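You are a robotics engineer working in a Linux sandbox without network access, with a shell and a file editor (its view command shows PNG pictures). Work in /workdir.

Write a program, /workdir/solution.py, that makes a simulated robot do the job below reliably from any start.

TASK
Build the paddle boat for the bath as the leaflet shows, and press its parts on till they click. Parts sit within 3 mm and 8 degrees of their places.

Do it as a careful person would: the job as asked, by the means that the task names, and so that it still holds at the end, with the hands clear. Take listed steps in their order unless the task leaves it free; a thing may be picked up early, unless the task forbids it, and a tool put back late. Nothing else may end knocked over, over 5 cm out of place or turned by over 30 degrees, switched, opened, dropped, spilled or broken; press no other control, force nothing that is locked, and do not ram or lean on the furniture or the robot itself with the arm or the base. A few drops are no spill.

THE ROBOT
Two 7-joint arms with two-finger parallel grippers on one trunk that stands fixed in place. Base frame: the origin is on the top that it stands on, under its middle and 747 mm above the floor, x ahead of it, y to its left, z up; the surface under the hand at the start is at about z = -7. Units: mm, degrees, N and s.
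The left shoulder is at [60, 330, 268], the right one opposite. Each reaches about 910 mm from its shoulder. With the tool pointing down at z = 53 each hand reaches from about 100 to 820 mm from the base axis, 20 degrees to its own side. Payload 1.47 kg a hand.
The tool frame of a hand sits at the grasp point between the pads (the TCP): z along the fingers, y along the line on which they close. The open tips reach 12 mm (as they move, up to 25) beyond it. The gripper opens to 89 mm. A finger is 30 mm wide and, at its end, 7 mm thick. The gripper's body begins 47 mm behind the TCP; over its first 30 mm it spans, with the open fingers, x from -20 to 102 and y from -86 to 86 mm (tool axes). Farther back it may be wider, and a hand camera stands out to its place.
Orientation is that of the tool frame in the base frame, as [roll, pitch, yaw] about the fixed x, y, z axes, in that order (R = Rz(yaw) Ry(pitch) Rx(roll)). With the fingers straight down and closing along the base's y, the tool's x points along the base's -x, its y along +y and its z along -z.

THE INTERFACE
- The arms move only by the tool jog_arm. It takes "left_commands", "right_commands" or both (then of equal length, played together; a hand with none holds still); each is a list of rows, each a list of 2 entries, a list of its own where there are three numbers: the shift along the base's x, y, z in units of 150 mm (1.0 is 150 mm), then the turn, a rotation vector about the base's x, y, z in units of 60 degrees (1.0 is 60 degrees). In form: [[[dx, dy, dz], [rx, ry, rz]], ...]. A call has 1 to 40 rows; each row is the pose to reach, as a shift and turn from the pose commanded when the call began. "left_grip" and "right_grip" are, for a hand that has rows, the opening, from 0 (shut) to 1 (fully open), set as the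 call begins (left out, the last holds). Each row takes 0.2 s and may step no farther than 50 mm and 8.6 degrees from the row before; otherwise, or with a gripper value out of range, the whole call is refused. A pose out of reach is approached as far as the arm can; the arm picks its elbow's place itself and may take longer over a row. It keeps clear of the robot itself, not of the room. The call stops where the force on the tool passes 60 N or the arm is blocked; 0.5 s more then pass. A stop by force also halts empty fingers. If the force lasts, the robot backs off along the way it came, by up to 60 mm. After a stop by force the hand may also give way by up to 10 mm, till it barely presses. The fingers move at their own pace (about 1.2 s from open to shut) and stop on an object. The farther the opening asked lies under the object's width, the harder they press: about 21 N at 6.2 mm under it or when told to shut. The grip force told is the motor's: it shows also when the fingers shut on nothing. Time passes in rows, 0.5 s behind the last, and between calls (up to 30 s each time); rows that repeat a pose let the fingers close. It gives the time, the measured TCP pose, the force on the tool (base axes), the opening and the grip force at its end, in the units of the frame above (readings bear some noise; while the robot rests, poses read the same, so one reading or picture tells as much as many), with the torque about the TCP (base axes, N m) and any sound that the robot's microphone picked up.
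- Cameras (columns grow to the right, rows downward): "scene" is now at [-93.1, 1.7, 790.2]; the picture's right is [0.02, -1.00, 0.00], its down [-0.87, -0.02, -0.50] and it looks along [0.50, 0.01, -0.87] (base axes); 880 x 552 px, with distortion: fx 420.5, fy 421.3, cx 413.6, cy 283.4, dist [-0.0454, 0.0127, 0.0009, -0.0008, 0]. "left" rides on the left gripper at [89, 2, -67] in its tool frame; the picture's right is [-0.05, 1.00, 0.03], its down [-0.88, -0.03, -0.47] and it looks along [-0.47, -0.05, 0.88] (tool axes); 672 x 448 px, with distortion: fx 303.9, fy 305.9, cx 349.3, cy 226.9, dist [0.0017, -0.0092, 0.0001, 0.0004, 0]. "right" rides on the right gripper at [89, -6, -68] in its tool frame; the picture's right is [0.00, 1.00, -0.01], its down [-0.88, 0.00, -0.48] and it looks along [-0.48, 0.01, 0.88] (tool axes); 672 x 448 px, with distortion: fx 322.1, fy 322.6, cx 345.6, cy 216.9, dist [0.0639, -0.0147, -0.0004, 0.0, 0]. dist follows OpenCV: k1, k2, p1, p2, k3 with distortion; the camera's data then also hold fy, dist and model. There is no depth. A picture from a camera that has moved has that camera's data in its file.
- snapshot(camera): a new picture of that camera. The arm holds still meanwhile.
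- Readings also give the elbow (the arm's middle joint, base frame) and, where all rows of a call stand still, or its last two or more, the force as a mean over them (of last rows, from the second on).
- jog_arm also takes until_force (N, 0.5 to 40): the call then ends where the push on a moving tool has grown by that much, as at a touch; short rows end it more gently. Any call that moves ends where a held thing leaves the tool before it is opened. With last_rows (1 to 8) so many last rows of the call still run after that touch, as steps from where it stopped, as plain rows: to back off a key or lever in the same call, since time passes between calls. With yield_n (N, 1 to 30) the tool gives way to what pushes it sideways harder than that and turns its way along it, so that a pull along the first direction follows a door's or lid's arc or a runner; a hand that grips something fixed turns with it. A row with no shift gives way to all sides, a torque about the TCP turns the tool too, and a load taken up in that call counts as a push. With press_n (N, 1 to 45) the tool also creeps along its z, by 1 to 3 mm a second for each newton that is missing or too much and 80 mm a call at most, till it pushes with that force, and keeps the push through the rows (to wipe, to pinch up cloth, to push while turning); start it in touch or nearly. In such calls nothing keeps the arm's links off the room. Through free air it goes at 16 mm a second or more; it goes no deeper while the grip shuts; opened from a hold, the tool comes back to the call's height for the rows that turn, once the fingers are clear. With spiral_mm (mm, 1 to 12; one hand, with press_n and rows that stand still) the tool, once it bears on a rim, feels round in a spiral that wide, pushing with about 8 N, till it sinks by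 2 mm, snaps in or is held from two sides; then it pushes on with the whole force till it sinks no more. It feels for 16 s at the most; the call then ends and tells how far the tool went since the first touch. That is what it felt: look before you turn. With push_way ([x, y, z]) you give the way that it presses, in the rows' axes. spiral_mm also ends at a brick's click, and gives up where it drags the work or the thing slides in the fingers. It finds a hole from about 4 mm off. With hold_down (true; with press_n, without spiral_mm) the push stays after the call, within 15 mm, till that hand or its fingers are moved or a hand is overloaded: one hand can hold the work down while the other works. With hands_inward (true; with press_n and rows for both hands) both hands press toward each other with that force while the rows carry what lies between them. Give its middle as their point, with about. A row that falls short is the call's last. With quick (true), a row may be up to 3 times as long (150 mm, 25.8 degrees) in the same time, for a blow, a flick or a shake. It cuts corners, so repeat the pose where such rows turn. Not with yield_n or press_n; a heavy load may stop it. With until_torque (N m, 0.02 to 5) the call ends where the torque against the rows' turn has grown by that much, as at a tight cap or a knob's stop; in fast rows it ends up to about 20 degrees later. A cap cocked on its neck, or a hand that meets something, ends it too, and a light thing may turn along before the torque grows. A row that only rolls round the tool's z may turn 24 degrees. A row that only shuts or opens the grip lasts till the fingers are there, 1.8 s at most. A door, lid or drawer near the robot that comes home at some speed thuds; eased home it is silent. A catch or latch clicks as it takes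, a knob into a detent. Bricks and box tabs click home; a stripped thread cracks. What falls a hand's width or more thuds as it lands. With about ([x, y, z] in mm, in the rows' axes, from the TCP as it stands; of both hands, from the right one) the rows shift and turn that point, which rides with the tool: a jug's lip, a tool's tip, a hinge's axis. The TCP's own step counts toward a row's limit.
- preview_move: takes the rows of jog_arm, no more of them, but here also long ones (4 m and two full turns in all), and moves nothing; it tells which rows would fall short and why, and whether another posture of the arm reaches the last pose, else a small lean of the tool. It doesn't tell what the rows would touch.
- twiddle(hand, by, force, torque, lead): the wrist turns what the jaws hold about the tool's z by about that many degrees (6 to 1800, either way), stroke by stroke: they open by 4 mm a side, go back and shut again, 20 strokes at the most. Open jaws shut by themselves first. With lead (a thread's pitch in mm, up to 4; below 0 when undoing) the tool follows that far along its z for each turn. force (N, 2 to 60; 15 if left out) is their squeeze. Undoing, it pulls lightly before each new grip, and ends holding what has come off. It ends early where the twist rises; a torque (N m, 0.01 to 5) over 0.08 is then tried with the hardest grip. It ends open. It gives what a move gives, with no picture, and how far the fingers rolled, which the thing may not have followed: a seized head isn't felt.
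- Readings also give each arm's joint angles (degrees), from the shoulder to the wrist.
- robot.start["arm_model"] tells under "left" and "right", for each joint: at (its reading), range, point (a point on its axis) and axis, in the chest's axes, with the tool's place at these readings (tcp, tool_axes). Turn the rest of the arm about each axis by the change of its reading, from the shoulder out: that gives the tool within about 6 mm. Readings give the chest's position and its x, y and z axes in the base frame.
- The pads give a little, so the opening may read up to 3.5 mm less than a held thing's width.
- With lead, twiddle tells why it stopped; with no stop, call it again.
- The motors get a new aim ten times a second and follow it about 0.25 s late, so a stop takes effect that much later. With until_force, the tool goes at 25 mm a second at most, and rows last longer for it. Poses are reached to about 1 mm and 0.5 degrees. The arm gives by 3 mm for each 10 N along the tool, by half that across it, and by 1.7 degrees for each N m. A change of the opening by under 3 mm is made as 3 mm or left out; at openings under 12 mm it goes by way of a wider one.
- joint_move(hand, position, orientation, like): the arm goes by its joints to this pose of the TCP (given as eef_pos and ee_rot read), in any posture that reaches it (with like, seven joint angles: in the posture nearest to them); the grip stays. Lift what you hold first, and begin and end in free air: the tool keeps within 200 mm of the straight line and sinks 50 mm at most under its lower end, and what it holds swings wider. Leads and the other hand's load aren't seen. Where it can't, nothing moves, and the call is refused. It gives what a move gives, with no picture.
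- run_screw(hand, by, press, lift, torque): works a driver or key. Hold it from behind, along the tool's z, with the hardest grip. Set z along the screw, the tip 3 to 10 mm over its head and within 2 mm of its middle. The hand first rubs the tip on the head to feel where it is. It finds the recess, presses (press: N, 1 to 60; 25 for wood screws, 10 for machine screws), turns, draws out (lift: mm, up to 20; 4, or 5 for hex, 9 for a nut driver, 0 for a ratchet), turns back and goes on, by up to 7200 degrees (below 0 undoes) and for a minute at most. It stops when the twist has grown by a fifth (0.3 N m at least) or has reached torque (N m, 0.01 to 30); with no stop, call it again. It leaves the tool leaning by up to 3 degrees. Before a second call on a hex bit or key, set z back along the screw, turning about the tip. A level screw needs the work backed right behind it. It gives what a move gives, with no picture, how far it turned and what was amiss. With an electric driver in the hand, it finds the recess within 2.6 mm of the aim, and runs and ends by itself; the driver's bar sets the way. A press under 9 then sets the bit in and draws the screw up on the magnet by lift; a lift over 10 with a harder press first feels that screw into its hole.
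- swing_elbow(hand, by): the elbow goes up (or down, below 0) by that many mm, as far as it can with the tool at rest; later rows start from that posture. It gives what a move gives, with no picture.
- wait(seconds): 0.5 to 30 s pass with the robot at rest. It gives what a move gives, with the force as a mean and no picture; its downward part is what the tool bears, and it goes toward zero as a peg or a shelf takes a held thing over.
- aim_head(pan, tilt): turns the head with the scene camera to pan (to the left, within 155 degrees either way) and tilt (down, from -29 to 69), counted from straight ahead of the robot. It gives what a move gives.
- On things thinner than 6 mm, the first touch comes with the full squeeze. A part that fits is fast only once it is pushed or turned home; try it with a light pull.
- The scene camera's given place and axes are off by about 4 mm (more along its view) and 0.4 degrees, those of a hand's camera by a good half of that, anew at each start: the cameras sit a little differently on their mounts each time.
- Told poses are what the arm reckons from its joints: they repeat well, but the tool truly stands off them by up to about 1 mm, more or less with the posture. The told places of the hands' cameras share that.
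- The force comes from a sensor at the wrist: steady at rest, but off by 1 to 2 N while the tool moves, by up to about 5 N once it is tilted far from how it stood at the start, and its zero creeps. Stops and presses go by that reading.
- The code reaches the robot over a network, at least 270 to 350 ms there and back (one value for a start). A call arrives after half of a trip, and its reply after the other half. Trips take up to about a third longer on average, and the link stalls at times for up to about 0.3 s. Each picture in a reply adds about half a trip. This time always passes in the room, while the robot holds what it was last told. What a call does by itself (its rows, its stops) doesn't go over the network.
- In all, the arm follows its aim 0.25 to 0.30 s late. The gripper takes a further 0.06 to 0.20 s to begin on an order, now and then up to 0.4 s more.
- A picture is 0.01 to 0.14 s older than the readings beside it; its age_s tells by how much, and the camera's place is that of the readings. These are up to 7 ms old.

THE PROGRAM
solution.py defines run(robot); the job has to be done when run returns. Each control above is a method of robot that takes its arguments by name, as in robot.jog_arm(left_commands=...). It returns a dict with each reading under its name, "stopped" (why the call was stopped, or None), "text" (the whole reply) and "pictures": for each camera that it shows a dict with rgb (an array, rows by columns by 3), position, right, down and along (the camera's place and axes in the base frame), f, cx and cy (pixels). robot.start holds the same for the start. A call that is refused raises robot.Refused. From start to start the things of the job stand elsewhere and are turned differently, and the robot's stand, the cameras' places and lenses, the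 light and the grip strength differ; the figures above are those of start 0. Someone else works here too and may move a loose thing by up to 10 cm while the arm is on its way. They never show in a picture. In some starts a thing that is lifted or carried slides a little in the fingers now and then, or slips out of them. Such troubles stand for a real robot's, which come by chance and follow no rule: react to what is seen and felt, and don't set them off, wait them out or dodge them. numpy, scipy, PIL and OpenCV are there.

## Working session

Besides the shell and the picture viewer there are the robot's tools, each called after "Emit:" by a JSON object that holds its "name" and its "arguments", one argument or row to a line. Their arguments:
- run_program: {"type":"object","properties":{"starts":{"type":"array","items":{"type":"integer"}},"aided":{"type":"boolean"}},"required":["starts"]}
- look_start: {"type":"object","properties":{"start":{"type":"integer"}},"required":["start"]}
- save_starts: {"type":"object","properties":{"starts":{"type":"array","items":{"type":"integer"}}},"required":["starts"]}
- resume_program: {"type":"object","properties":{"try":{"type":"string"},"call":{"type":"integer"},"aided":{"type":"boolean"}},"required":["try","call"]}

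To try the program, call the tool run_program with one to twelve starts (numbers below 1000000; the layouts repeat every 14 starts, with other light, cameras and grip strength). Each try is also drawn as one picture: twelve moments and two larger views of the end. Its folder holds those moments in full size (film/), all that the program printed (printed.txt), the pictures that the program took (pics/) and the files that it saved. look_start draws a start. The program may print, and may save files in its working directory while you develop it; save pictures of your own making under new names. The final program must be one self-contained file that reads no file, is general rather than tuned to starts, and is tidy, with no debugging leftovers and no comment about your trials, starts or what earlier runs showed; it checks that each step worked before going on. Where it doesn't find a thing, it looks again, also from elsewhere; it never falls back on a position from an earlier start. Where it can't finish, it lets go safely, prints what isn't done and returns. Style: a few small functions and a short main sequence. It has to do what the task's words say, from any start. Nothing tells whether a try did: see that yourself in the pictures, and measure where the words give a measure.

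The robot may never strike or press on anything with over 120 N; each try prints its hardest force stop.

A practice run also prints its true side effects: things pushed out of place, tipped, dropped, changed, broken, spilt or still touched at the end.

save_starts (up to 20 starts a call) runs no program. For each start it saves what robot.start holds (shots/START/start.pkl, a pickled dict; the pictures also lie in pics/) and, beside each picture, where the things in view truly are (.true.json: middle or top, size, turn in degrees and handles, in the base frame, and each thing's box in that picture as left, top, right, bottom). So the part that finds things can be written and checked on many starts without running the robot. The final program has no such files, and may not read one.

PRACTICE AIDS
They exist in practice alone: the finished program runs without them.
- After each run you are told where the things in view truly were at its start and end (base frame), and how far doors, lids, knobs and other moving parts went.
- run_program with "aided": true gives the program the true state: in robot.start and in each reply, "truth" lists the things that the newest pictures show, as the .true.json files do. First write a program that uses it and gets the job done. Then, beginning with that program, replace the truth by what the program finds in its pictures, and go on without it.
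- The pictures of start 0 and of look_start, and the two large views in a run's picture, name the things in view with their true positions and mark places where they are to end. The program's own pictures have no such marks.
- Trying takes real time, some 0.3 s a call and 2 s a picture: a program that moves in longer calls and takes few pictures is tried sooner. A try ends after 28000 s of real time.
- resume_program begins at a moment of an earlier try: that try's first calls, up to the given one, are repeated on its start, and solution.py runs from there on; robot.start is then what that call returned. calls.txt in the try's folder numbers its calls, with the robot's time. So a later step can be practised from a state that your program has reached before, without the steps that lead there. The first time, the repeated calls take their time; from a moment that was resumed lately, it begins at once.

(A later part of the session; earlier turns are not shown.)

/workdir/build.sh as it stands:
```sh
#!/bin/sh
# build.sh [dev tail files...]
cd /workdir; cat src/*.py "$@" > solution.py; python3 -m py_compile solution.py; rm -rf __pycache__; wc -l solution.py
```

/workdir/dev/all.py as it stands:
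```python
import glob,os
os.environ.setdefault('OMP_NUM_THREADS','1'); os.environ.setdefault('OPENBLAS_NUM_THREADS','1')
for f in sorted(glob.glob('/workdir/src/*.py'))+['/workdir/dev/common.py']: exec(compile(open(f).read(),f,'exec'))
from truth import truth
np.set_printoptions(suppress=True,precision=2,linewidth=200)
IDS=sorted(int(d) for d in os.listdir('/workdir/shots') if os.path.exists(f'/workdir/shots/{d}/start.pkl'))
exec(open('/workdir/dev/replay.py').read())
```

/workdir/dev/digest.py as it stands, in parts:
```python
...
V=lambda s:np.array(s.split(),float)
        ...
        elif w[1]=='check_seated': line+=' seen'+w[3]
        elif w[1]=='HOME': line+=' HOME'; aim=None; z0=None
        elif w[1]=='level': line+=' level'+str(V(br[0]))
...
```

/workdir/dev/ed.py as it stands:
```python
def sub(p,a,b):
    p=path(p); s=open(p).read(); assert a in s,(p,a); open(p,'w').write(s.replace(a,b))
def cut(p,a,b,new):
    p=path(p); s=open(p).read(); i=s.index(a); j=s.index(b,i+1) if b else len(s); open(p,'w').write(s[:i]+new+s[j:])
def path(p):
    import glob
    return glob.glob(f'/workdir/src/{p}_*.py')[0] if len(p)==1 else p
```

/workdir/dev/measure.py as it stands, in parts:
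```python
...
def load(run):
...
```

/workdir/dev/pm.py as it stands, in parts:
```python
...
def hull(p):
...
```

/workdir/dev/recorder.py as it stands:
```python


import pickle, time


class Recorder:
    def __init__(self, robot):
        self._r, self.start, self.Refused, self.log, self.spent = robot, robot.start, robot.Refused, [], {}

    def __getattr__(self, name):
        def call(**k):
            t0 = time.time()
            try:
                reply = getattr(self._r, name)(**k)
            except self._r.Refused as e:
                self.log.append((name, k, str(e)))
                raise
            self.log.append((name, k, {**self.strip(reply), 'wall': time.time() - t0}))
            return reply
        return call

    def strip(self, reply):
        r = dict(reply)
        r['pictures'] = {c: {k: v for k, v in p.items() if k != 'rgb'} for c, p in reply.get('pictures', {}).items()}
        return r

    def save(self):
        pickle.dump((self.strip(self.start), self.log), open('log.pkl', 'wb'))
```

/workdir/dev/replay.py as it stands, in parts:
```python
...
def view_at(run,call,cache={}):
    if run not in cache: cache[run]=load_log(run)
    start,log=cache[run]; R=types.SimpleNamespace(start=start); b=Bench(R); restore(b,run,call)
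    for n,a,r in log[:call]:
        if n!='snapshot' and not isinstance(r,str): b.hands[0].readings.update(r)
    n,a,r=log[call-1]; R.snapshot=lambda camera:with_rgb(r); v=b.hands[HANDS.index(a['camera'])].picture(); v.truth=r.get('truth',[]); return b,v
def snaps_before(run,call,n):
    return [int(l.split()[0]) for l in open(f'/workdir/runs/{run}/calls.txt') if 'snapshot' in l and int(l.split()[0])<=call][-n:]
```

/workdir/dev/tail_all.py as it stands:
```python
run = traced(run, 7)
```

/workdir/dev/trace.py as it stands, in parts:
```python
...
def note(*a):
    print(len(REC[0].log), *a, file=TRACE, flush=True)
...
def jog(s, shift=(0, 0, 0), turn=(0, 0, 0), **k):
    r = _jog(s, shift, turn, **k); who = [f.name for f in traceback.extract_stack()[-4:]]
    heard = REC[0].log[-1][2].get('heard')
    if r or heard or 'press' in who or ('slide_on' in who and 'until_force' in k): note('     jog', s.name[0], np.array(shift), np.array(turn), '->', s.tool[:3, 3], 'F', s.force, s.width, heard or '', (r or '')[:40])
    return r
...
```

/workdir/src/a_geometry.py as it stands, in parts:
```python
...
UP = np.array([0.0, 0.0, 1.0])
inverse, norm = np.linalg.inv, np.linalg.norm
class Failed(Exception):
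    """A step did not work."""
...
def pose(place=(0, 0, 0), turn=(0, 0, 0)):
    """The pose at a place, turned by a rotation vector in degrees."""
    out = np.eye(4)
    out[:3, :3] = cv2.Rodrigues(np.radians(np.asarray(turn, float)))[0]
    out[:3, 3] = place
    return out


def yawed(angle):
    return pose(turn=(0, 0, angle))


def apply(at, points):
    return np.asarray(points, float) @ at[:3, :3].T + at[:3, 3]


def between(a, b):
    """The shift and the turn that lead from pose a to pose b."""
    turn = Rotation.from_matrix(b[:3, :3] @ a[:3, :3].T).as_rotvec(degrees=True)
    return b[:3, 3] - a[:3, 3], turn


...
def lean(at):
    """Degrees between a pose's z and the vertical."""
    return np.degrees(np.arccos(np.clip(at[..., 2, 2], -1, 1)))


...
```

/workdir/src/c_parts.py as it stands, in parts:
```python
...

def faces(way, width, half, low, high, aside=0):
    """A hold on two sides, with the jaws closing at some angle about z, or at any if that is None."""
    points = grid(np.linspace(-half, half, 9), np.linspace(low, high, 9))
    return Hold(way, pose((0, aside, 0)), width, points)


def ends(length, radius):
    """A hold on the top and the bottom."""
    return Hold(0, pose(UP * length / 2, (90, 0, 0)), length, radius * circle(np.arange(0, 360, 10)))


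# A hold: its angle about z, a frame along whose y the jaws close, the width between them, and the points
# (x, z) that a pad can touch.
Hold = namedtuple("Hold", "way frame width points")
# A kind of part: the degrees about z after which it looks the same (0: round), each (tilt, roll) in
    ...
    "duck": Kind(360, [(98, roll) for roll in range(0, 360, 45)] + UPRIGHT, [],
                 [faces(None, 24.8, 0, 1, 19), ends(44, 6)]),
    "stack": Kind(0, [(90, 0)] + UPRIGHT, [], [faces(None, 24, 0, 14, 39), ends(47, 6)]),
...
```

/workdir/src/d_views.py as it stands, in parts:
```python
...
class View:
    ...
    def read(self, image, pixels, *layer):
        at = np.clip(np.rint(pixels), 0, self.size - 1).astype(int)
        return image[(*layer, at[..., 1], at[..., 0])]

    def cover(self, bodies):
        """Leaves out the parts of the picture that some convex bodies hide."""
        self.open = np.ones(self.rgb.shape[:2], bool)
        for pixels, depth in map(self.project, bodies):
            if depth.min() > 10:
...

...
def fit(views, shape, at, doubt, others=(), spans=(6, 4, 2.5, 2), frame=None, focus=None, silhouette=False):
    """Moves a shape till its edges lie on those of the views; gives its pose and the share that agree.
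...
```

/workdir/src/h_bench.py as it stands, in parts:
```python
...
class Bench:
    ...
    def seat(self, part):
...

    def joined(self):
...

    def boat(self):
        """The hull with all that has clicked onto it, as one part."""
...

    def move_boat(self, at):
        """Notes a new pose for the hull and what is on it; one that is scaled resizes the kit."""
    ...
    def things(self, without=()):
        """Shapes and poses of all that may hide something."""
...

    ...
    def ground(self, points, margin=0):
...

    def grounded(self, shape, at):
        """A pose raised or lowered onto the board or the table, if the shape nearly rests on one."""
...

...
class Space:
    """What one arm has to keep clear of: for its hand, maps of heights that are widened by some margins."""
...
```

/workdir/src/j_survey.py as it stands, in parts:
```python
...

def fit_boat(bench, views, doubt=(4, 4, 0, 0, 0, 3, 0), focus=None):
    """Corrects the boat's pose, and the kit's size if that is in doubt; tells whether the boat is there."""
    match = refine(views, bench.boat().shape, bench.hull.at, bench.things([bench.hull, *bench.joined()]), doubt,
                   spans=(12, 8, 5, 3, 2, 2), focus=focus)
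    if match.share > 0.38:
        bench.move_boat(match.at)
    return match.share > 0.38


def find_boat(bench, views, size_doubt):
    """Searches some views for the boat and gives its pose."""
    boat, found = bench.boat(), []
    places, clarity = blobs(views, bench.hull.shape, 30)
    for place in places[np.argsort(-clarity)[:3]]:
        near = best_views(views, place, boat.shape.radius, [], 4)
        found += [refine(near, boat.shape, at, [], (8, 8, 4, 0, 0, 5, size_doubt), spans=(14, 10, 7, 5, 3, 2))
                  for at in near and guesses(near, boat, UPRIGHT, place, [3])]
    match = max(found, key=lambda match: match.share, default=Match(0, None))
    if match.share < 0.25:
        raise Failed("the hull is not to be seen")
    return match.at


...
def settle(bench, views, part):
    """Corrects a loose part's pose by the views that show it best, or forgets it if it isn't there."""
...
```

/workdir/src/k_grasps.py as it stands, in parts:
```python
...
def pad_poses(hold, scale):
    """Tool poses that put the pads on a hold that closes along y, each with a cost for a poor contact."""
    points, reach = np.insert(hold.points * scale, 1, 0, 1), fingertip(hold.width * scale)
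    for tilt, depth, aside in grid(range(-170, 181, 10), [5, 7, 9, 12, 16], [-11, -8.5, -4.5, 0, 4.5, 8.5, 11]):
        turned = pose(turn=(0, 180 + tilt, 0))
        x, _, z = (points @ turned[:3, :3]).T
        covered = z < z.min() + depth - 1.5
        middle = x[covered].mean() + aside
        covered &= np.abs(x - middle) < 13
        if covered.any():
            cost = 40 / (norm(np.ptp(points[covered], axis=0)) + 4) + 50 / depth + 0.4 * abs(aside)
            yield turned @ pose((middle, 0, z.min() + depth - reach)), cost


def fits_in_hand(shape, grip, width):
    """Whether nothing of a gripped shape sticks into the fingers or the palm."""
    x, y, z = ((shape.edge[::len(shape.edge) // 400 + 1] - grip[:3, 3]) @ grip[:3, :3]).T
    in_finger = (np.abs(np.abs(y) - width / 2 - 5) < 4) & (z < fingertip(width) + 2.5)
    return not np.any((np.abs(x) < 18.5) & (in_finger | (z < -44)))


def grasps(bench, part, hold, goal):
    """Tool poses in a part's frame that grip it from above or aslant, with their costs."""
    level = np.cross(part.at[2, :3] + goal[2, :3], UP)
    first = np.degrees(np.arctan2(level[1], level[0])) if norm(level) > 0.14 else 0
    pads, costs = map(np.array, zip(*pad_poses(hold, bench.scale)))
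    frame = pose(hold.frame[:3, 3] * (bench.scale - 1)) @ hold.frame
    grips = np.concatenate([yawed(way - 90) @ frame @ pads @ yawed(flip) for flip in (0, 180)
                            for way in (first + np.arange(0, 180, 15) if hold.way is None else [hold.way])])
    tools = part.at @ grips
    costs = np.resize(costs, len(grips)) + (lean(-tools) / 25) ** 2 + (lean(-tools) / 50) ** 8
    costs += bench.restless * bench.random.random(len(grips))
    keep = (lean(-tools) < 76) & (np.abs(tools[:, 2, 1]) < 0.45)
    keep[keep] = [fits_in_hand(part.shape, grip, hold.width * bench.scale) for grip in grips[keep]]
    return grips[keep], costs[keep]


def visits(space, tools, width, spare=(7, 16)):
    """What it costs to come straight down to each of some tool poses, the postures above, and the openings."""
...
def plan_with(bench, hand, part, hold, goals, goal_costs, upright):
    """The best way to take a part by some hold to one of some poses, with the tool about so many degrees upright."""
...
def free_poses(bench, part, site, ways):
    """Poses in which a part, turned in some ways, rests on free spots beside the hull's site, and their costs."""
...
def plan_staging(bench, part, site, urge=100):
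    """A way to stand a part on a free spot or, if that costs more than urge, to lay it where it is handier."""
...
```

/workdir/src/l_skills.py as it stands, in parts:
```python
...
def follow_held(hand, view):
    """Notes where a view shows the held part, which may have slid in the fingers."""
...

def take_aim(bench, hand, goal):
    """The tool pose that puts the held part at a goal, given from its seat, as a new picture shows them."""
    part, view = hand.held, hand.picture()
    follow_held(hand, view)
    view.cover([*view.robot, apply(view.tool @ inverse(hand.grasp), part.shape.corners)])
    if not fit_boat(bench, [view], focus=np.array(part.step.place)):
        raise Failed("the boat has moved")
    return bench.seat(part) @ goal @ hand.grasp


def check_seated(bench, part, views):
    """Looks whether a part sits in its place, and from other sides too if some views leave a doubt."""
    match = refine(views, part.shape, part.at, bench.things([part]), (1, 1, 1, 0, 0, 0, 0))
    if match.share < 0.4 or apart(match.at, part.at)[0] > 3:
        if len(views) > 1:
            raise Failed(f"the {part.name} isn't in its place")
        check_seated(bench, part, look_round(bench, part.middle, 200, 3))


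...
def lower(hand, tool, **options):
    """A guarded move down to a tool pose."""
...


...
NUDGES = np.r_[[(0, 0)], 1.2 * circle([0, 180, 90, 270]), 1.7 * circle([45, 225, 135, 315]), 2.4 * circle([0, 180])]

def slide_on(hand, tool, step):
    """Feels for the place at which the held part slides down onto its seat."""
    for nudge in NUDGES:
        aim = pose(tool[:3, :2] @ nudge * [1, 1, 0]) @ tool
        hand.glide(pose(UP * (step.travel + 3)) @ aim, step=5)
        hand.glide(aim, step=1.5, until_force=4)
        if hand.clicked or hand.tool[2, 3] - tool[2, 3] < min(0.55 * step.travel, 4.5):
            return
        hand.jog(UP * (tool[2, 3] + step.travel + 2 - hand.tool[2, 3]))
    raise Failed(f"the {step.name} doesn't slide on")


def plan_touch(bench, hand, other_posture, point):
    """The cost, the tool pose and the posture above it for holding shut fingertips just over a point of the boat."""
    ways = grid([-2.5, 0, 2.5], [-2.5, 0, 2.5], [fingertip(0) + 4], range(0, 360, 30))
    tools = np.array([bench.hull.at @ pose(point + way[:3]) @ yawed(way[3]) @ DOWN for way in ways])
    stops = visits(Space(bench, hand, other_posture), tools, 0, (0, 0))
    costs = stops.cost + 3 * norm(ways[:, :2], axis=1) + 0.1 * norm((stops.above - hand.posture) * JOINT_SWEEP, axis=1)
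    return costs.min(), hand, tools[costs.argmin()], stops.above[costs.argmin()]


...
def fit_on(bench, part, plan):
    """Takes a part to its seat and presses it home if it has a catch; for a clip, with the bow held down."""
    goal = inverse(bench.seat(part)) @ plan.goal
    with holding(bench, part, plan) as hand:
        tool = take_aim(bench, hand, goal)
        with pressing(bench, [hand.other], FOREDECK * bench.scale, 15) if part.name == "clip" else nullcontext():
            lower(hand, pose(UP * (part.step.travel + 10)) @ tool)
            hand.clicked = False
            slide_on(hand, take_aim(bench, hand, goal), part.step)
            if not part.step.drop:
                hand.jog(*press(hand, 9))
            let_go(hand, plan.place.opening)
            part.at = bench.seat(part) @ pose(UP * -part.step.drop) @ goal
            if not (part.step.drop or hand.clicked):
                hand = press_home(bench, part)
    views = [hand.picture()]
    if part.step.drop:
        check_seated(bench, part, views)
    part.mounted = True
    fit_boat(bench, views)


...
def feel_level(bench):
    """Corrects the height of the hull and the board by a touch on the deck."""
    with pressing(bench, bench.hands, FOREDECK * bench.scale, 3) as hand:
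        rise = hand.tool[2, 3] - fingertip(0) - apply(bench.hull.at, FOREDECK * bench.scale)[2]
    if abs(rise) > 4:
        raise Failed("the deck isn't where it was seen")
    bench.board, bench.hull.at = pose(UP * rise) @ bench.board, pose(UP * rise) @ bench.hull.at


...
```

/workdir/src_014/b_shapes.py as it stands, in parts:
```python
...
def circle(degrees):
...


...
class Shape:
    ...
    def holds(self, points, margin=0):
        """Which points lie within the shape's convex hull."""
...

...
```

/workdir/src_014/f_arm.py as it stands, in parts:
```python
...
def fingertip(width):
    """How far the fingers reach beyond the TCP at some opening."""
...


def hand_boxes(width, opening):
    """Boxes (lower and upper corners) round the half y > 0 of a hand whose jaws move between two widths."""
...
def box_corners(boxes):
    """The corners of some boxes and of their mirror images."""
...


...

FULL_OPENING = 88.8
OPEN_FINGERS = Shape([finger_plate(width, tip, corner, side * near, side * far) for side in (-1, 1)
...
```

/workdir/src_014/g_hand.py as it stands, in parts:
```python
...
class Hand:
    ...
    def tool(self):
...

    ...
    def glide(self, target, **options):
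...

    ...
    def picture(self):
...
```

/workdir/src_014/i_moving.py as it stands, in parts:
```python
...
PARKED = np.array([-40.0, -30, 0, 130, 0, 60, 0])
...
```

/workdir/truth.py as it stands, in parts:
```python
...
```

View /workdir/v/a.png

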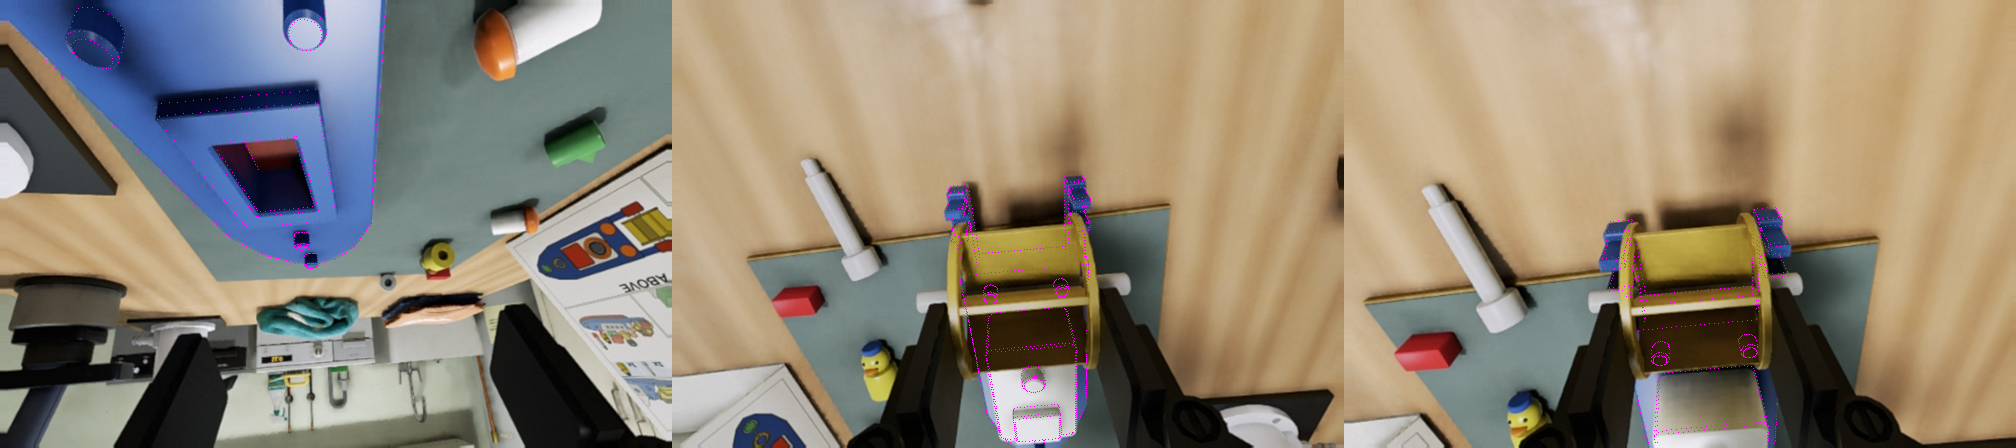

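```bash
cd /workdir && python3 - <<'E'
import pickle,numpy as np,glob
for f in glob.glob('/workdir/runs/01[45]*/log.pkl'):
    s,l=pickle.load(open(f,'rb')); q=dict(s); out=[]
    for n,a,r in l:
        if n=='joint_move':
            d=np.subtract(a['like'],q[a['hand']+'_joint angles'])
            if abs(d[6])>185: out.append((round(d[6]),isinstance(r,str)))
        if n!='snapshot' and not isinstance(r,str): q.update(r)
    print(out)
E
cat > dev/t40.py <<'E'
exec(open('/workdir/dev/all.py').read())
b,v=view_at('015_start27',242); w=b.parts[3]; h=[t for t in v.truth if t['name']=='paddle wheel'][0]; w.at=None
v.cover([*v.robot,apply(pose(h['centre'])@yawed(h['yaw'])@pose(-w.shape.middle),w.shape.corners)])
for d in ((0,0,0),(3,3,0),(8,0,0),(0,15,0),(0,30,0),(0,-30,0),(40,0,0),(-50,40,0)):
    a,s=fit([v],b.boat().shape,pose(d)@b.hull.at,(4,4,0,0,0,3,0),[],spans=(12,8,5,3,2,2),focus=np.array(w.step.place)); print(d,round(s,2),between(b.hull.at,a)[0])
b,v=view_at('015_start16',608); d=next(p for p in b.parts if p.name=='duck'); print(b.scale,lean(d.at),d.at[2],b.board[2,3])
standing,costs=free_poses(b,d,b.hull.at,[pose()])
for hand in b.hands:
  for hold in d.kind.holds:
    G,c=grasps(b,d,hold,standing[0]); sp=Space(b,hand,PARKED,[d]); P=visits(sp,d.at@G,hold.width*b.scale); ok=P.cost<1e9
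    print(hand.name,hold.width,len(G),ok.sum(),sorted({(round(float(lean(-(d.at@g)))),round(float(lean(-g)))) for g in G[ok]}))
  print(plan_with(b,hand,d,d.kind.holds[0],standing,costs,25).cost)
E
python3 dev/t40.py | cut -c1-600; grep -h "settle duck\|TAKE duck\|grip_part duck\|follow_held duck" runs/015_start16/trace.txt | cut -c1-150
```

```text
[(-191, False), (-205, False), (-215, False), (-193, False), (-217, False)]
[(242, False), (208, False), (-187, False), (-187, False), (-186, False), (-192, False), (-192, False), (-192, False), (-192, False)]
[(239, False), (-211, False), (194, False), (-261, False), (247, False), (185, False)]
[(193, True), (-186, False)]
(0, 0, 0) 0.51 [0.39 0.84 0.  ]
(3, 3, 0) 0.53 [0.58 0.87 0.  ]
(8, 0, 0) 0.15 [7.68 1.3  0.  ]
(0, 15, 0) 0.24 [-0.99 11.16  0.  ]
(0, 30, 0) 0.21 [-0.25 27.94  0.  ]
(0, -30, 0) 0.06 [  0.29 -31.51   0.  ]
(40, 0, 0) 0.07 [39.59  1.61  0.  ]
(-50, 40, 0) 0.05 [-49.81  40.11   0.  ]
0.935473373088231 99.5113685254711 [ 0.65  0.75 -0.17 12.28] 4.620158270618223
left 24.8 2650 179 [(10, 90), (18, 90), (20, 80), (25, 80), (30, 70), (33, 70), (40, 60), (42, 60), (51, 50)]
left 44 1050 108 [(10, 90), (13, 90), (14, 90), (23, 90)]
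inf
right 24.8 2650 529 [(0, 100), (10, 90), (10, 110), (15, 100), (18, 90), (18, 110), (20, 80), (20, 120), (25, 80), (25, 120), (30, 70), (30, 130), (33, 70), (33, 130), (40, 60), (40, 140), (42, 140), (50, 150)]
right 44 1050 183 [(10, 90), (13, 90), (14, 90), (21, 90), (23, 90), (30, 90), (40, 90), (50, 90), (60, 90)]
inf
590 TAKE duck right cost 149 (1,1) lean 1/1 w 23.2 [ 552.6 -223.9    9. ] L101 -> [ 333.2 -110.    20. ] L101 t 1211.0
594    grip_part duck 0.72 [-0.4  0.7  0. ] [-0. -0.  0.] err [-1.4  0.9 -1. ] lean 101/100
600    follow_held duck 0.69 [ 0.7 -0.1  0. ] [-0.  -0.   0.2] err [-0.7  0.4 -0.4] lean 101/99
608    settle duck 0.73 [ 2.  -3.1 -0.2] [-0.8  0.8 -2.9] err [-1.1  0.4 -0. ] lean 100/100
608 TAKE duck left cost 294 (1,1) lean 0/0 w 23.2 [ 318.  -126.1   16.9] L100 -> [ 323.3 -121.4   19.4] L100 t 1259.0
613    grip_part duck 0.75 [ 0.1 -0.6  0. ] [0. 0. 0.] err [-1.  -0.2 -0.2] lean 100/100
619    follow_held duck 0.69 [ 0.8  0.3 -0. ] [ 0.  -0.  -0.6] err [-0.8  0.2 -0.3] lean 100/96
627 TAKE duck left cost 445 (0,0) lean 1/1 w 23.2 [ 302.7 -123.8   16.8] L99 -> [ 299.9 -140.5   18.9] L99 t 1305.3
629    grip_part duck 0.76 [-0.1  0.1  0. ] [0. 0. 0.] err [-0.3 -0.2 -0.2] lean 99/98
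635    follow_held duck 0.80 [-0.   0.2  0. ] [-0.   0.  -0.2] err [-0.5  0.2  0.7] lean 99/99
643 TAKE duck right cost 85 (15,29) lean 68/30 w 23.2 [ 287.9 -124.2   16.8] L98 -> [470.5  25.7  38.4] L0 t 1346.0
648    grip_part duck 0.77 [-0.2 -0.1  0. ] [0. 0. 0.] err [-0.9 -0.3 -0.2] lean 98/98
655    follow_held duck 0.70 [ 0.1 -0.   0. ] [-0.  -0.  -0.1] err [-0.6  0.3 -1. ] lean 0/0
657    follow_held duck 0.68 [-0.1 -0.1 -0. ] [-0.  -0.   0.3] err [-0.4  0.7 -0.2] lean 0/0
707 TAKE duck right cost 85 (16,25) lean 69/30 w 23.2 [ 287.3 -124.2   16.8] L99 -> [ 287.  -124.5    4.6] L0 t 1465.9
710    grip_part duck 0.75 [ 0.3 -0.1  0. ] [0. 0. 0.] err [-1.  -0.2 -0.3] lean 99/98
716    follow_held duck 0.67 [ 0.8 -0.3 -0. ] [ 0.  -0.   0.7] err [-1.1  0.8  0.5] lean 0/1
724 TAKE duck left cost 17 (0,3) lean 0/0 w 23.2 [ 287.2 -124.3   25.2] L0 -> [470.2  24.8  38.4] L0 t 1511.7
729    grip_part duck 0.71 [ 0.4 -0.4  0. ] [0. 0. 0.] err [-0.4 -0.1 -0.8] lean 0/0
736    follow_held duck 0.61 [ 0.1  0.1 -0. ] [ 0.  0. -0.] err [ 0.3 -0.9 -0.4] lean 0/0
738    follow_held duck 0.56 [0.1 0.  0. ] [-0. -0. -0.] err [ 0.3 -0.4 -0.2] lean 0/0
```

```bash
cd /workdir && cat > dev/t40.py <<'E'
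exec(open('/workdir/dev/all.py').read())
b,v=view_at('015_start16',608); d=next(p for p in b.parts if p.name=='duck')
standing,costs=free_poses(b,d,b.hull.at,[pose()]); hand=b.hands[1]; hold=d.kind.holds[0]; w=hold.width*b.scale
G,c=grasps(b,d,hold,standing[0]); sp=Space(b,hand,PARKED,[d]); C=box_corners(hand_boxes(w,w+7))[:7]
for g in G:
    T=d.at@g
    if abs(T[2,1])<0.05 and lean(-g)<76:
        a=np.array([apply(T,k)[:,2].min() for k in C])-b.ground(d.middle); p=np.array([apply(g,k)[:,2].min() for k in C])
        if min(a.min(),p.min())>-2.5: print(lean(-T).round(),lean(-g).round(),a.min().round(1),a.argmin(),p.min().round(1),p.argmin(),g[:3,3].round(),T[2,0].round(1))
E
python3 dev/t40.py | cut -c1-200
```

```text
60.0 40.0 0.9 0 -0.3 6 [11. 13. 29.] 0.9
60.0 40.0 0.4 0 -2.3 6 [11. 12. 27.] 0.9
70.0 30.0 0.2 0 3.2 0 [ 9. 11. 33.] 0.9
70.0 30.0 3.9 0 1.2 0 [12. 13. 31.] 0.9
70.0 30.0 6.2 0 -0.1 0 [13. 15. 29.] 0.9
70.0 30.0 0.4 0 0.9 0 [ 9. 11. 30.] 0.9
70.0 30.0 4.2 0 -1.1 0 [12. 13. 28.] 0.9
70.0 30.0 6.5 0 -2.3 0 [13. 15. 27.] 0.9
70.0 30.0 0.2 0 -1.1 0 [ 9. 10. 28.] 0.9
30.0 70.0 -0.5 0 2.0 0 [12. 14. 25.] -0.5
30.0 70.0 1.7 0 -2.2 0 [13. 15. 21.] -0.5
30.0 70.0 -0.8 0 -1.5 0 [12. 13. 22.] -0.5
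40.0 60.0 -0.3 0 -0.5 0 [12. 14. 25.] -0.6
```

```bash
cd /workdir && cat > dev/t40.py <<'E'
exec(open('/workdir/dev/all.py').read())
b,v=view_at('015_start16',590); d=next(p for p in b.parts if p.name=='duck'); settle(b,[view_at('015_start16',c)[1] for c in snaps_before('015_start16',590,2)],d); print(d.at[2],lean(d.at))
bp=best_plan
def best_plan(b,p,*a,**k):
    t0=time.time(); r=bp(b,p,*a,**k); print('  plan',lean(p.at).round(),round(r.cost) if r.hand else None,r.hand and (r.hand.name,lean(-r.pick.tool).round(),lean(-r.place.tool).round(),r.pick.cost.round(),r.place.cost.round(),r.goal[:3,3]),round(time.time()-t0,1)); return r
plan_staging(b,d,b.hull.at,85)
E
python3 dev/t40.py | cut -c1-200; sed -i 's/\[5, 7, 9, 12, 16\]/[3.5, 5, 6.5, 8, 10, 12.5, 16]/' src/k_grasps.py;  python3 dev/t40.py | cut -c1-200
```

```text
Traceback (most recent call last):
  File "/workdir/dev/t40.py", line 2, in <module>
    b,v=view_at('015_start16',590); d=next(p for p in b.parts if p.name=='duck'); settle(b,[view_at('015_start16',c)[1] for c in snaps_before('015_start16',590,2)],d); print(d.at[2],lean(d.at))
                                                                                            ~~~~~~~^^^^^^^^^^^^^^^^^
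  File "<string>", line 50, in view_at
KeyError: 'camera'
Traceback (most recent call last):
  File "/workdir/dev/t40.py", line 2, in <module>
    b,v=view_at('015_start16',590); d=next(p for p in b.parts if p.name=='duck'); settle(b,[view_at('015_start16',c)[1] for c in snaps_before('015_start16',590,2)],d); print(d.at[2],lean(d.at))
                                                                                            ~~~~~~~^^^^^^^^^^^^^^^^^
  File "<string>", line 50, in view_at
KeyError: 'camera'
```

```bash
cd /workdir && python3 - <<'E'
s=open('dev/replay.py').read(); i=s.index('def snaps_before')
open('dev/replay.py','w').write(s[:i]+'''def snaps_before(run,call,n):
    return [k+1 for k,l in enumerate(pickle.load(open(f'/workdir/runs/{run}/log.pkl','rb'))[1][:call]) if l[0]=='snapshot'][-n:]
''')
E
python3 dev/t40.py | cut -c1-200; sed -i 's/\[3.5, 5, 6.5, 8, 10, 12.5, 16\]/[5, 7, 9, 12, 16]/' src/k_grasps.py;  python3 dev/t40.py | cut -c1-200
```

```text
[-0.04  0.98 -0.19 12.99] 101.15124644242795
  plan 101.0 None None 1.6
  plan 0.0 None None 3.8
  plan 101.0 149 ('right', np.float64(1.0), np.float64(1.0), np.float64(0.0), np.float64(1.0), array([ 333.25, -110.01,   19.99])) 2.4
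[-0.04  0.98 -0.19 12.99] 101.15124644242795
  plan 101.0 None None 1.2
  plan 0.0 None None 2.6
  plan 101.0 149 ('right', np.float64(1.0), np.float64(1.0), np.float64(1.0), np.float64(1.0), array([ 333.25, -110.01,   19.99])) 2.0
```

```bash
cd /workdir && python3 - <<'E'
exec(open('dev/ed.py').read())
sub('k','[5, 7, 9, 12, 16]','[4, 5, 6.5, 8, 10, 12.5, 16]')
sub('c','''def faces(way, width, half, low, high, aside=0):''','''def faces(way, width, half, low, high, aside=0, cost=0):''')
sub('c','return Hold(way, pose((0, aside, 0)), width, points)','return Hold(way, pose((0, aside, 0)), width, points, cost)')
sub('c','''the width between them, and the points
# (x, z) that a pad can touch.
Hold = namedtuple("Hold", "way frame width points")''','''the width between them, the points
# (x, z) that a pad can touch, and a cost if it is a makeshift.
Hold = namedtuple("Hold", "way frame width points cost", defaults=[0])''')
sub('c','[faces(None, 24.8, 0, 1, 19), ends(44, 6)]','[faces(None, 24.8, 0, 1, 19), faces(None, 28.4, 0, 1, 19, cost=20), ends(44, 6)]')
sub('k','cost = 40 / (norm','cost = hold.cost + 40 / (norm')
cut('k','def fits_in_hand','def grasps','''def fits_in_hand(shape, grip, width):
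    """Whether nothing of a gripped shape sticks into the fingers, the palm or the camera."""
    x, y, z = ((shape.edge[::len(shape.edge) // 400 + 1] - grip[:3, 3]) @ grip[:3, :3]).T
    in_finger = (np.abs(x) < 18.5) & (np.abs(np.abs(y) - width / 2 - 5) < 4) & (z < fingertip(width) + 2.5)
    return not np.any(in_finger | ((x > -48) & (z < -44)))


''')
cut('j','def fit_boat','def find_boat','''def fit_boat(bench, views, doubt=(4, 4, 0, 0, 0, 3, 0), focus=None):
    """Corrects the boat's pose, and the kit's size if that is in doubt; tells whether the boat is there."""
    at, share = fit(views, bench.boat().shape, bench.hull.at, doubt, bench.things([bench.hull, *bench.joined()]),
                    spans=(12, 8, 5, 3, 2, 2), focus=focus)
    if share > 0.4:
        bench.move_boat(at)
    return share > 0.4


''')
E
cat >> dev/t40.py <<'E'
a0=d.at
for r in (20,40,60,90):
    d.at=b.grounded(d.shape,a0@yawed(r)); print(r); plan_staging(b,d,b.hull.at,85)
E
python3 dev/t40.py | sed 's/np.float64//g' | cut -c1-200
```

```text
[-0.04  0.98 -0.19 12.99] 101.15124644242795
  plan 101.0 None None 3.4
  plan 0.0 81 ('right', (30.0), (71.0), (14.0), (11.0), array([ 321.83, -143.11,   19.99])) 11.8
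  plan 101.0 90 ('right', (1.0), (1.0), (0.0), (1.0), array([ 321.83, -143.11,   19.99])) 4.8
20
  plan 101.0 None None 3.4
  plan 0.0 80 ('right', (30.0), (71.0), (14.0), (11.0), array([ 321.79, -143.19,   20.01])) 11.5
  plan 101.0 90 ('right', (1.0), (1.0), (0.0), (1.0), array([ 321.79, -143.19,   20.01])) 4.8
40
  plan 101.0 105 ('right', (31.0), (70.0), (64.0), (9.0), array([222.77,  72.16,   4.62])) 3.6
  plan 0.0 60 ('right', (30.0), (71.0), (13.0), (12.0), array([ 321.62, -143.28,   19.98])) 11.8
  plan 101.0 88 ('right', (1.0), (1.0), (0.0), (1.0), array([ 321.62, -143.28,   19.98])) 5.1
60
  plan 101.0 107 ('left', (31.0), (70.0), (62.0), (13.0), array([238.9 ,  11.38,   4.62])) 3.6
  plan 0.0 60 ('left', (30.0), (71.0), (14.0), (10.0), array([ 208.75, -117.99,   19.99])) 12.0
  plan 101.0 93 ('left', (11.0), (11.0), (1.0), (1.0), array([ 208.75, -117.99,   19.99])) 5.0
90
  plan 101.0 106 ('left', (31.0), (70.0), (62.0), (13.0), array([ 302.39, -124.55,    4.62])) 3.5
  plan 0.0 59 ('left', (30.0), (71.0), (14.0), (9.0), array([ 208.93, -117.46,   20.  ])) 12.0
  plan 101.0 93 ('left', (11.0), (11.0), (1.0), (1.0), array([ 208.93, -117.46,   20.  ])) 4.9
```

```bash
cd /workdir && python3 - <<'E'
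exec(open('dev/ed.py').read())
cut('l','def take_aim(','def check_seated','''def take_aim(bench, hand):
    """Notes where a new picture shows the held part and the boat; tells whether it shows the boat."""
    part, view = hand.held, hand.picture()
    follow_held(hand, view)
    view.cover([*view.robot, apply(view.tool @ inverse(hand.grasp), part.shape.corners)])
    return fit_boat(bench, [view], focus=np.array(part.step.place))


''')
sub('l','''        tool = take_aim(bench, hand, goal)
''','''        if not take_aim(bench, hand):
            raise Failed("the boat has moved")
''')
sub('l','''            lower(hand, pose(UP * (part.step.travel + 10)) @ tool)
            hand.clicked = False
            slide_on(hand, take_aim(bench, hand, goal), part.step)
''','''            lower(hand, pose(UP * (part.step.travel + 10)) @ bench.seat(part) @ goal @ hand.grasp)
            take_aim(bench, hand)
            slide_on(hand, bench.seat(part) @ goal @ hand.grasp, part.step)
''')
cut('l','def slide_on(','def plan_touch','''def slide_on(hand, tool, step):
    """Feels for the place at which the held part slides down onto its seat."""
    def down():
        return hand.clicked or hand.tool[2, 3] - tool[2, 3] < min(0.55 * step.travel, 4.5)

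    hand.clicked = False
    for nudge in NUDGES:
        aim = pose(tool[:3, :2] @ nudge * [1, 1, 0]) @ tool
        hand.glide(pose(UP * (step.travel + 3)) @ aim, step=5)
        hand.glide(aim, step=1.5, until_force=4)
        if not (down() or step.drop):
            hand.jog(press_n=8, spiral_mm=3, push_way=[0, 0, -1])
        if down():
            return
        hand.jog(UP * (tool[2, 3] + step.travel + 2 - hand.tool[2, 3]))
    raise Failed(f"the {step.name} doesn't slide on")


''')
sub('l','hand.tool[2, 3] - fingertip(0) - apply','hand.tool[2, 3] - fingertip(0) + PAD_GIVE - apply')
sub('f','FULL_OPENING = 88.8','FULL_OPENING, PAD_GIVE = 88.8, 0.6')
s=open('dev/trace.py').read().replace("    if r or heard or","    if 'press_n' in k: note('SPIRAL', s.tool[:3, 3], s.force, REC[0].log[-1][2]['t'] - REC[0].log[-2][2]['t'], heard or '', repr(REC[0].log[-1][2]['text'].split('t: ')[0][:400]))\n    elif r or heard or")
open('dev/trace.py','w').write(s)
s=open('dev/digest.py').read().replace("        elif w[1]=='HOME'","        elif w[1]=='SPIRAL': line+=f' @{(V(br[0])-aim).round(1)}'+'*'*('snap' in l.split(\"'\")[0])\n        elif w[1]=='HOME'")
open('dev/digest.py','w').write(s)
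E
cat > dev/tail_x.py <<'E'
_slide = slide_on
RNG = np.random.default_rng(1)
def slide_on(hand, tool, step):
    _slide(hand, tool if step.drop else pose([*(1.8 * circle([RNG.uniform(0, 360)])[0]), 0]) @ tool, step)
E
./build.sh dev/recorder.py dev/trace.py dev/tail_x.py dev/tail_all.py
```

```text
1877 solution.py
```

Emit:
{"name": "run_program", "arguments": {
  "starts": [19,34],
  "aided": true
}}

```text
start 19: the program crashed; ended at 119 s after 63 calls; force stops 0; side effects: none; picture: runs/016_start19/film.png
truly, at the start (base frame, mm): boat hull middle [263.0, 388.0, 28.0], turned 75.0 degrees; ballast block middle [505.0, 452.0, 21.0], turned -43.0 degrees; paddle wheel middle [253.0, 157.0, 33.0], turned -1.0 degrees; boat cabin middle [419.0, 440.0, 25.0], turned -82.0 degrees; axle clip middle [366.0, 30.0, 12.0], turned 38.0 degrees; axle clip middle [183.0, 70.0, 12.0], turned 101.0 degrees; deck vent middle [110.0, 202.0, 9.0], turned 108.0 degrees; deck vent middle [403.0, 311.0, 15.0], turned -60.0 degrees; wheelhouse middle [233.0, 771.0, 14.0], turned -64.0 degrees; smokestack middle [407.0, 662.0, 17.0], turned -50.0 degrees; wheelhouse roof middle [476.0, 602.0, 12.0], turned 150.0 degrees; smokestack crown middle [268.0, 572.0, 12.0], turned 55.0 degrees; duck captain middle [434.0, 135.0, 17.0], turned 33.0 degrees; boat mast middle [331.0, 170.0, 13.0], turned 44.0 degrees; bath boat board middle [357.0, 350.0, 1.0], turned -94.0 degrees; teal pajama top middle [298.0, -226.0, 20.0], its own corners (two of the hem, then the upper outer ends) [[318.0, -277.0, 1.0], [293.0, -221.0, 0.0], [362.0, -198.0, -1.0], [180.0, -261.0, 0.0]], the middle of its top edge [266.0, -178.0, 0.0], 22% lying open
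truly, at the end (base frame, mm): boat hull middle [263.0, 388.0, 28.0], turned 75.0 degrees; paddle wheel middle [253.0, 157.0, 33.0], turned -1.0 degrees; life ring middle [158.0, 560.0, 4.0], turned -171.0 degrees; boat cabin middle [419.0, 440.0, 25.0], turned -82.0 degrees; axle clip middle [366.0, 30.0, 12.0], turned 38.0 degrees; axle clip middle [183.0, 70.0, 12.0], turned 101.0 degrees; deck vent middle [110.0, 202.0, 9.0], turned 108.0 degrees; deck vent middle [403.0, 311.0, 15.0], turned -60.0 degrees; wheelhouse middle [233.0, 771.0, 14.0], turned -64.0 degrees; smokestack middle [407.0, 662.0, 17.0], turned -50.0 degrees; wheelhouse roof middle [476.0, 602.0, 12.0], turned 150.0 degrees; smokestack crown middle [268.0, 572.0, 12.0], turned 55.0 degrees; duck captain middle [434.0, 135.0, 17.0], turned 33.0 degrees; boat mast middle [331.0, 170.0, 13.0], turned 44.0 degrees; bath boat board middle [357.0, 350.0, 1.0], turned -94.0 degrees; boat leaflet middle [633.0, 338.0, 126.0], turned -94.0 degrees
wall 183 cpu 81
Traceback (most recent call last):
  File "solution.py", line 1867, in go
    body(robot)
    ~~~~^^^^^^^
  File "solution.py", line 1745, in run
    persist(bench, step)
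    ~~~~~~~^^^^^^^^^^^^^
  File "solution.py", line 1735, in persist
    return step(bench, *arguments)
  File "solution.py", line 1256, in survey
    settle(bench, views, part)
    ~~~~~~^^^^^^^^^^^^^^^^^^^^
  File "solution.py", line 1234, in settle
    match = refine(views, part.shape, part.at, others)
  File "solution.py", line 1792, in g
    r = f(*a, **k); tell(r, *a, **k); return r
  File "solution.py", line 568, in refine
    share *= np.interp(np.average(colours, weights=lengths), [0.1, 0.5, 1], [0, 0.9, 1])
                       ~~~~~~~~~~^^^^^^^^^^^^^^^^^^^^^^^^^^
ZeroDivisionError: Weights sum to zero, can't be normalized

start 34: the program ran to its end; ended at 1403 s after 628 calls; force stops 0; side effects: none; picture: runs/016_start34/film.png
truly, at the start (base frame, mm): boat hull middle [536.0, -153.0, 26.0], turned -9.0 degrees; ballast block middle [297.0, -147.0, 18.0], turned 113.0 degrees; paddle wheel middle [663.0, -104.0, 30.0], turned -115.0 degrees; life ring middle [433.0, 27.0, 9.0], turned 49.0 degrees; boat cabin middle [400.0, -282.0, 16.0], turned -59.0 degrees; axle clip middle [769.0, -117.0, 10.0], turned 59.0 degrees; axle clip middle [862.0, -69.0, 10.0], turned -76.0 degrees; deck vent middle [512.0, -72.0, 13.0], turned -103.0 degrees; deck vent middle [822.0, -80.0, 13.0], turned 21.0 degrees; wheelhouse middle [178.0, -240.0, 12.0], turned 23.0 degrees; smokestack middle [118.0, -136.0, 8.0], turned 33.0 degrees; wheelhouse roof middle [188.0, -6.0, 6.0], turned 121.0 degrees; smokestack crown middle [382.0, -31.0, 10.0], turned -1.0 degrees; duck captain middle [609.0, -1.0, 14.0], turned -77.0 degrees; boat mast middle [555.0, -226.0, 11.0], turned 142.0 degrees; boat flag middle [745.0, -207.0, 11.0],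 turned 178.0 degrees
truly, at the end (base frame, mm): boat hull middle [313.0, -91.0, 26.0], turned 90.0 degrees; paddle wheel middle [314.0, -202.0, 36.0], turned -89.0 degrees; life ring middle [433.0, 27.0, 9.0], turned 49.0 degrees; boat cabin middle [313.0, -91.0, 58.0], turned 91.0 degrees; axle clip middle [279.0, -202.0, 50.0], turned -90.0 degrees; axle clip middle [346.0, -202.0, 50.0], turned -90.0 degrees; deck vent middle [291.0, -151.0, 55.0], turned -133.0 degrees; deck vent middle [334.0, -151.0, 55.0], turned -12.0 degrees; wheelhouse middle [178.0, -240.0, 12.0], turned 23.0 degrees; smokestack middle [313.0, -112.0, 93.0], turned -147.0 degrees; wheelhouse roof middle [188.0, -6.0, 6.0], turned 121.0 degrees; smokestack crown middle [529.0, 20.0, 10.0], turned 30.0 degrees; duck captain middle [609.0, -1.0, 14.0], turned -77.0 degrees; boat mast middle [555.0, -226.0, 11.0], turned 142.0 degrees; boat flag middle [745.0, -207.0, 11.0], turned 178.0 degrees
66 the hull is not where it was
571 it found no way there; nothing moved
582 it found no way there; nothing moved
593 it found no way there; nothing moved
604 it found no way there; nothing moved
615 it found no way there; nothing moved
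626 it found no way there; nothing moved
Stopped: it found no way there; nothing moved. Not fitted: wheelhouse, ring, crown, roof, duck, mast, flag
wall 1549 cpu 225
```

```bash
cd /workdir && ls && wc -l src/*.py && cat build.sh && ls runs | tail -20
```

```text
build.sh
dev
mont.py
pics
runs
shots
solution.py
src
src_011
src_014
start0
truth.py
v
   78 src/a_geometry.py
  100 src/b_shapes.py
  119 src/c_parts.py
  142 src/d_views.py
  138 src/e_finding.py
  127 src/f_arm.py
   92 src/g_hand.py
  164 src/h_bench.py
  105 src/i_moving.py
  192 src/j_survey.py
  188 src/k_grasps.py
  307 src/l_skills.py
 1752 total
#!/bin/sh
# build.sh [dev tail files...]
cd /workdir; cat src/*.py "$@" > solution.py; python3 -m py_compile solution.py; rm -rf __pycache__; wc -l solution.py
010_start1
010_start10
010_start11
010_start12
010_start2
010_start3
010_start5
010_start6
010_start7
010_start8
011_start1
011_start2
012_start1
013_start1
014_start1
014_start4
015_start16
015_start27
016_start19
016_start34
```

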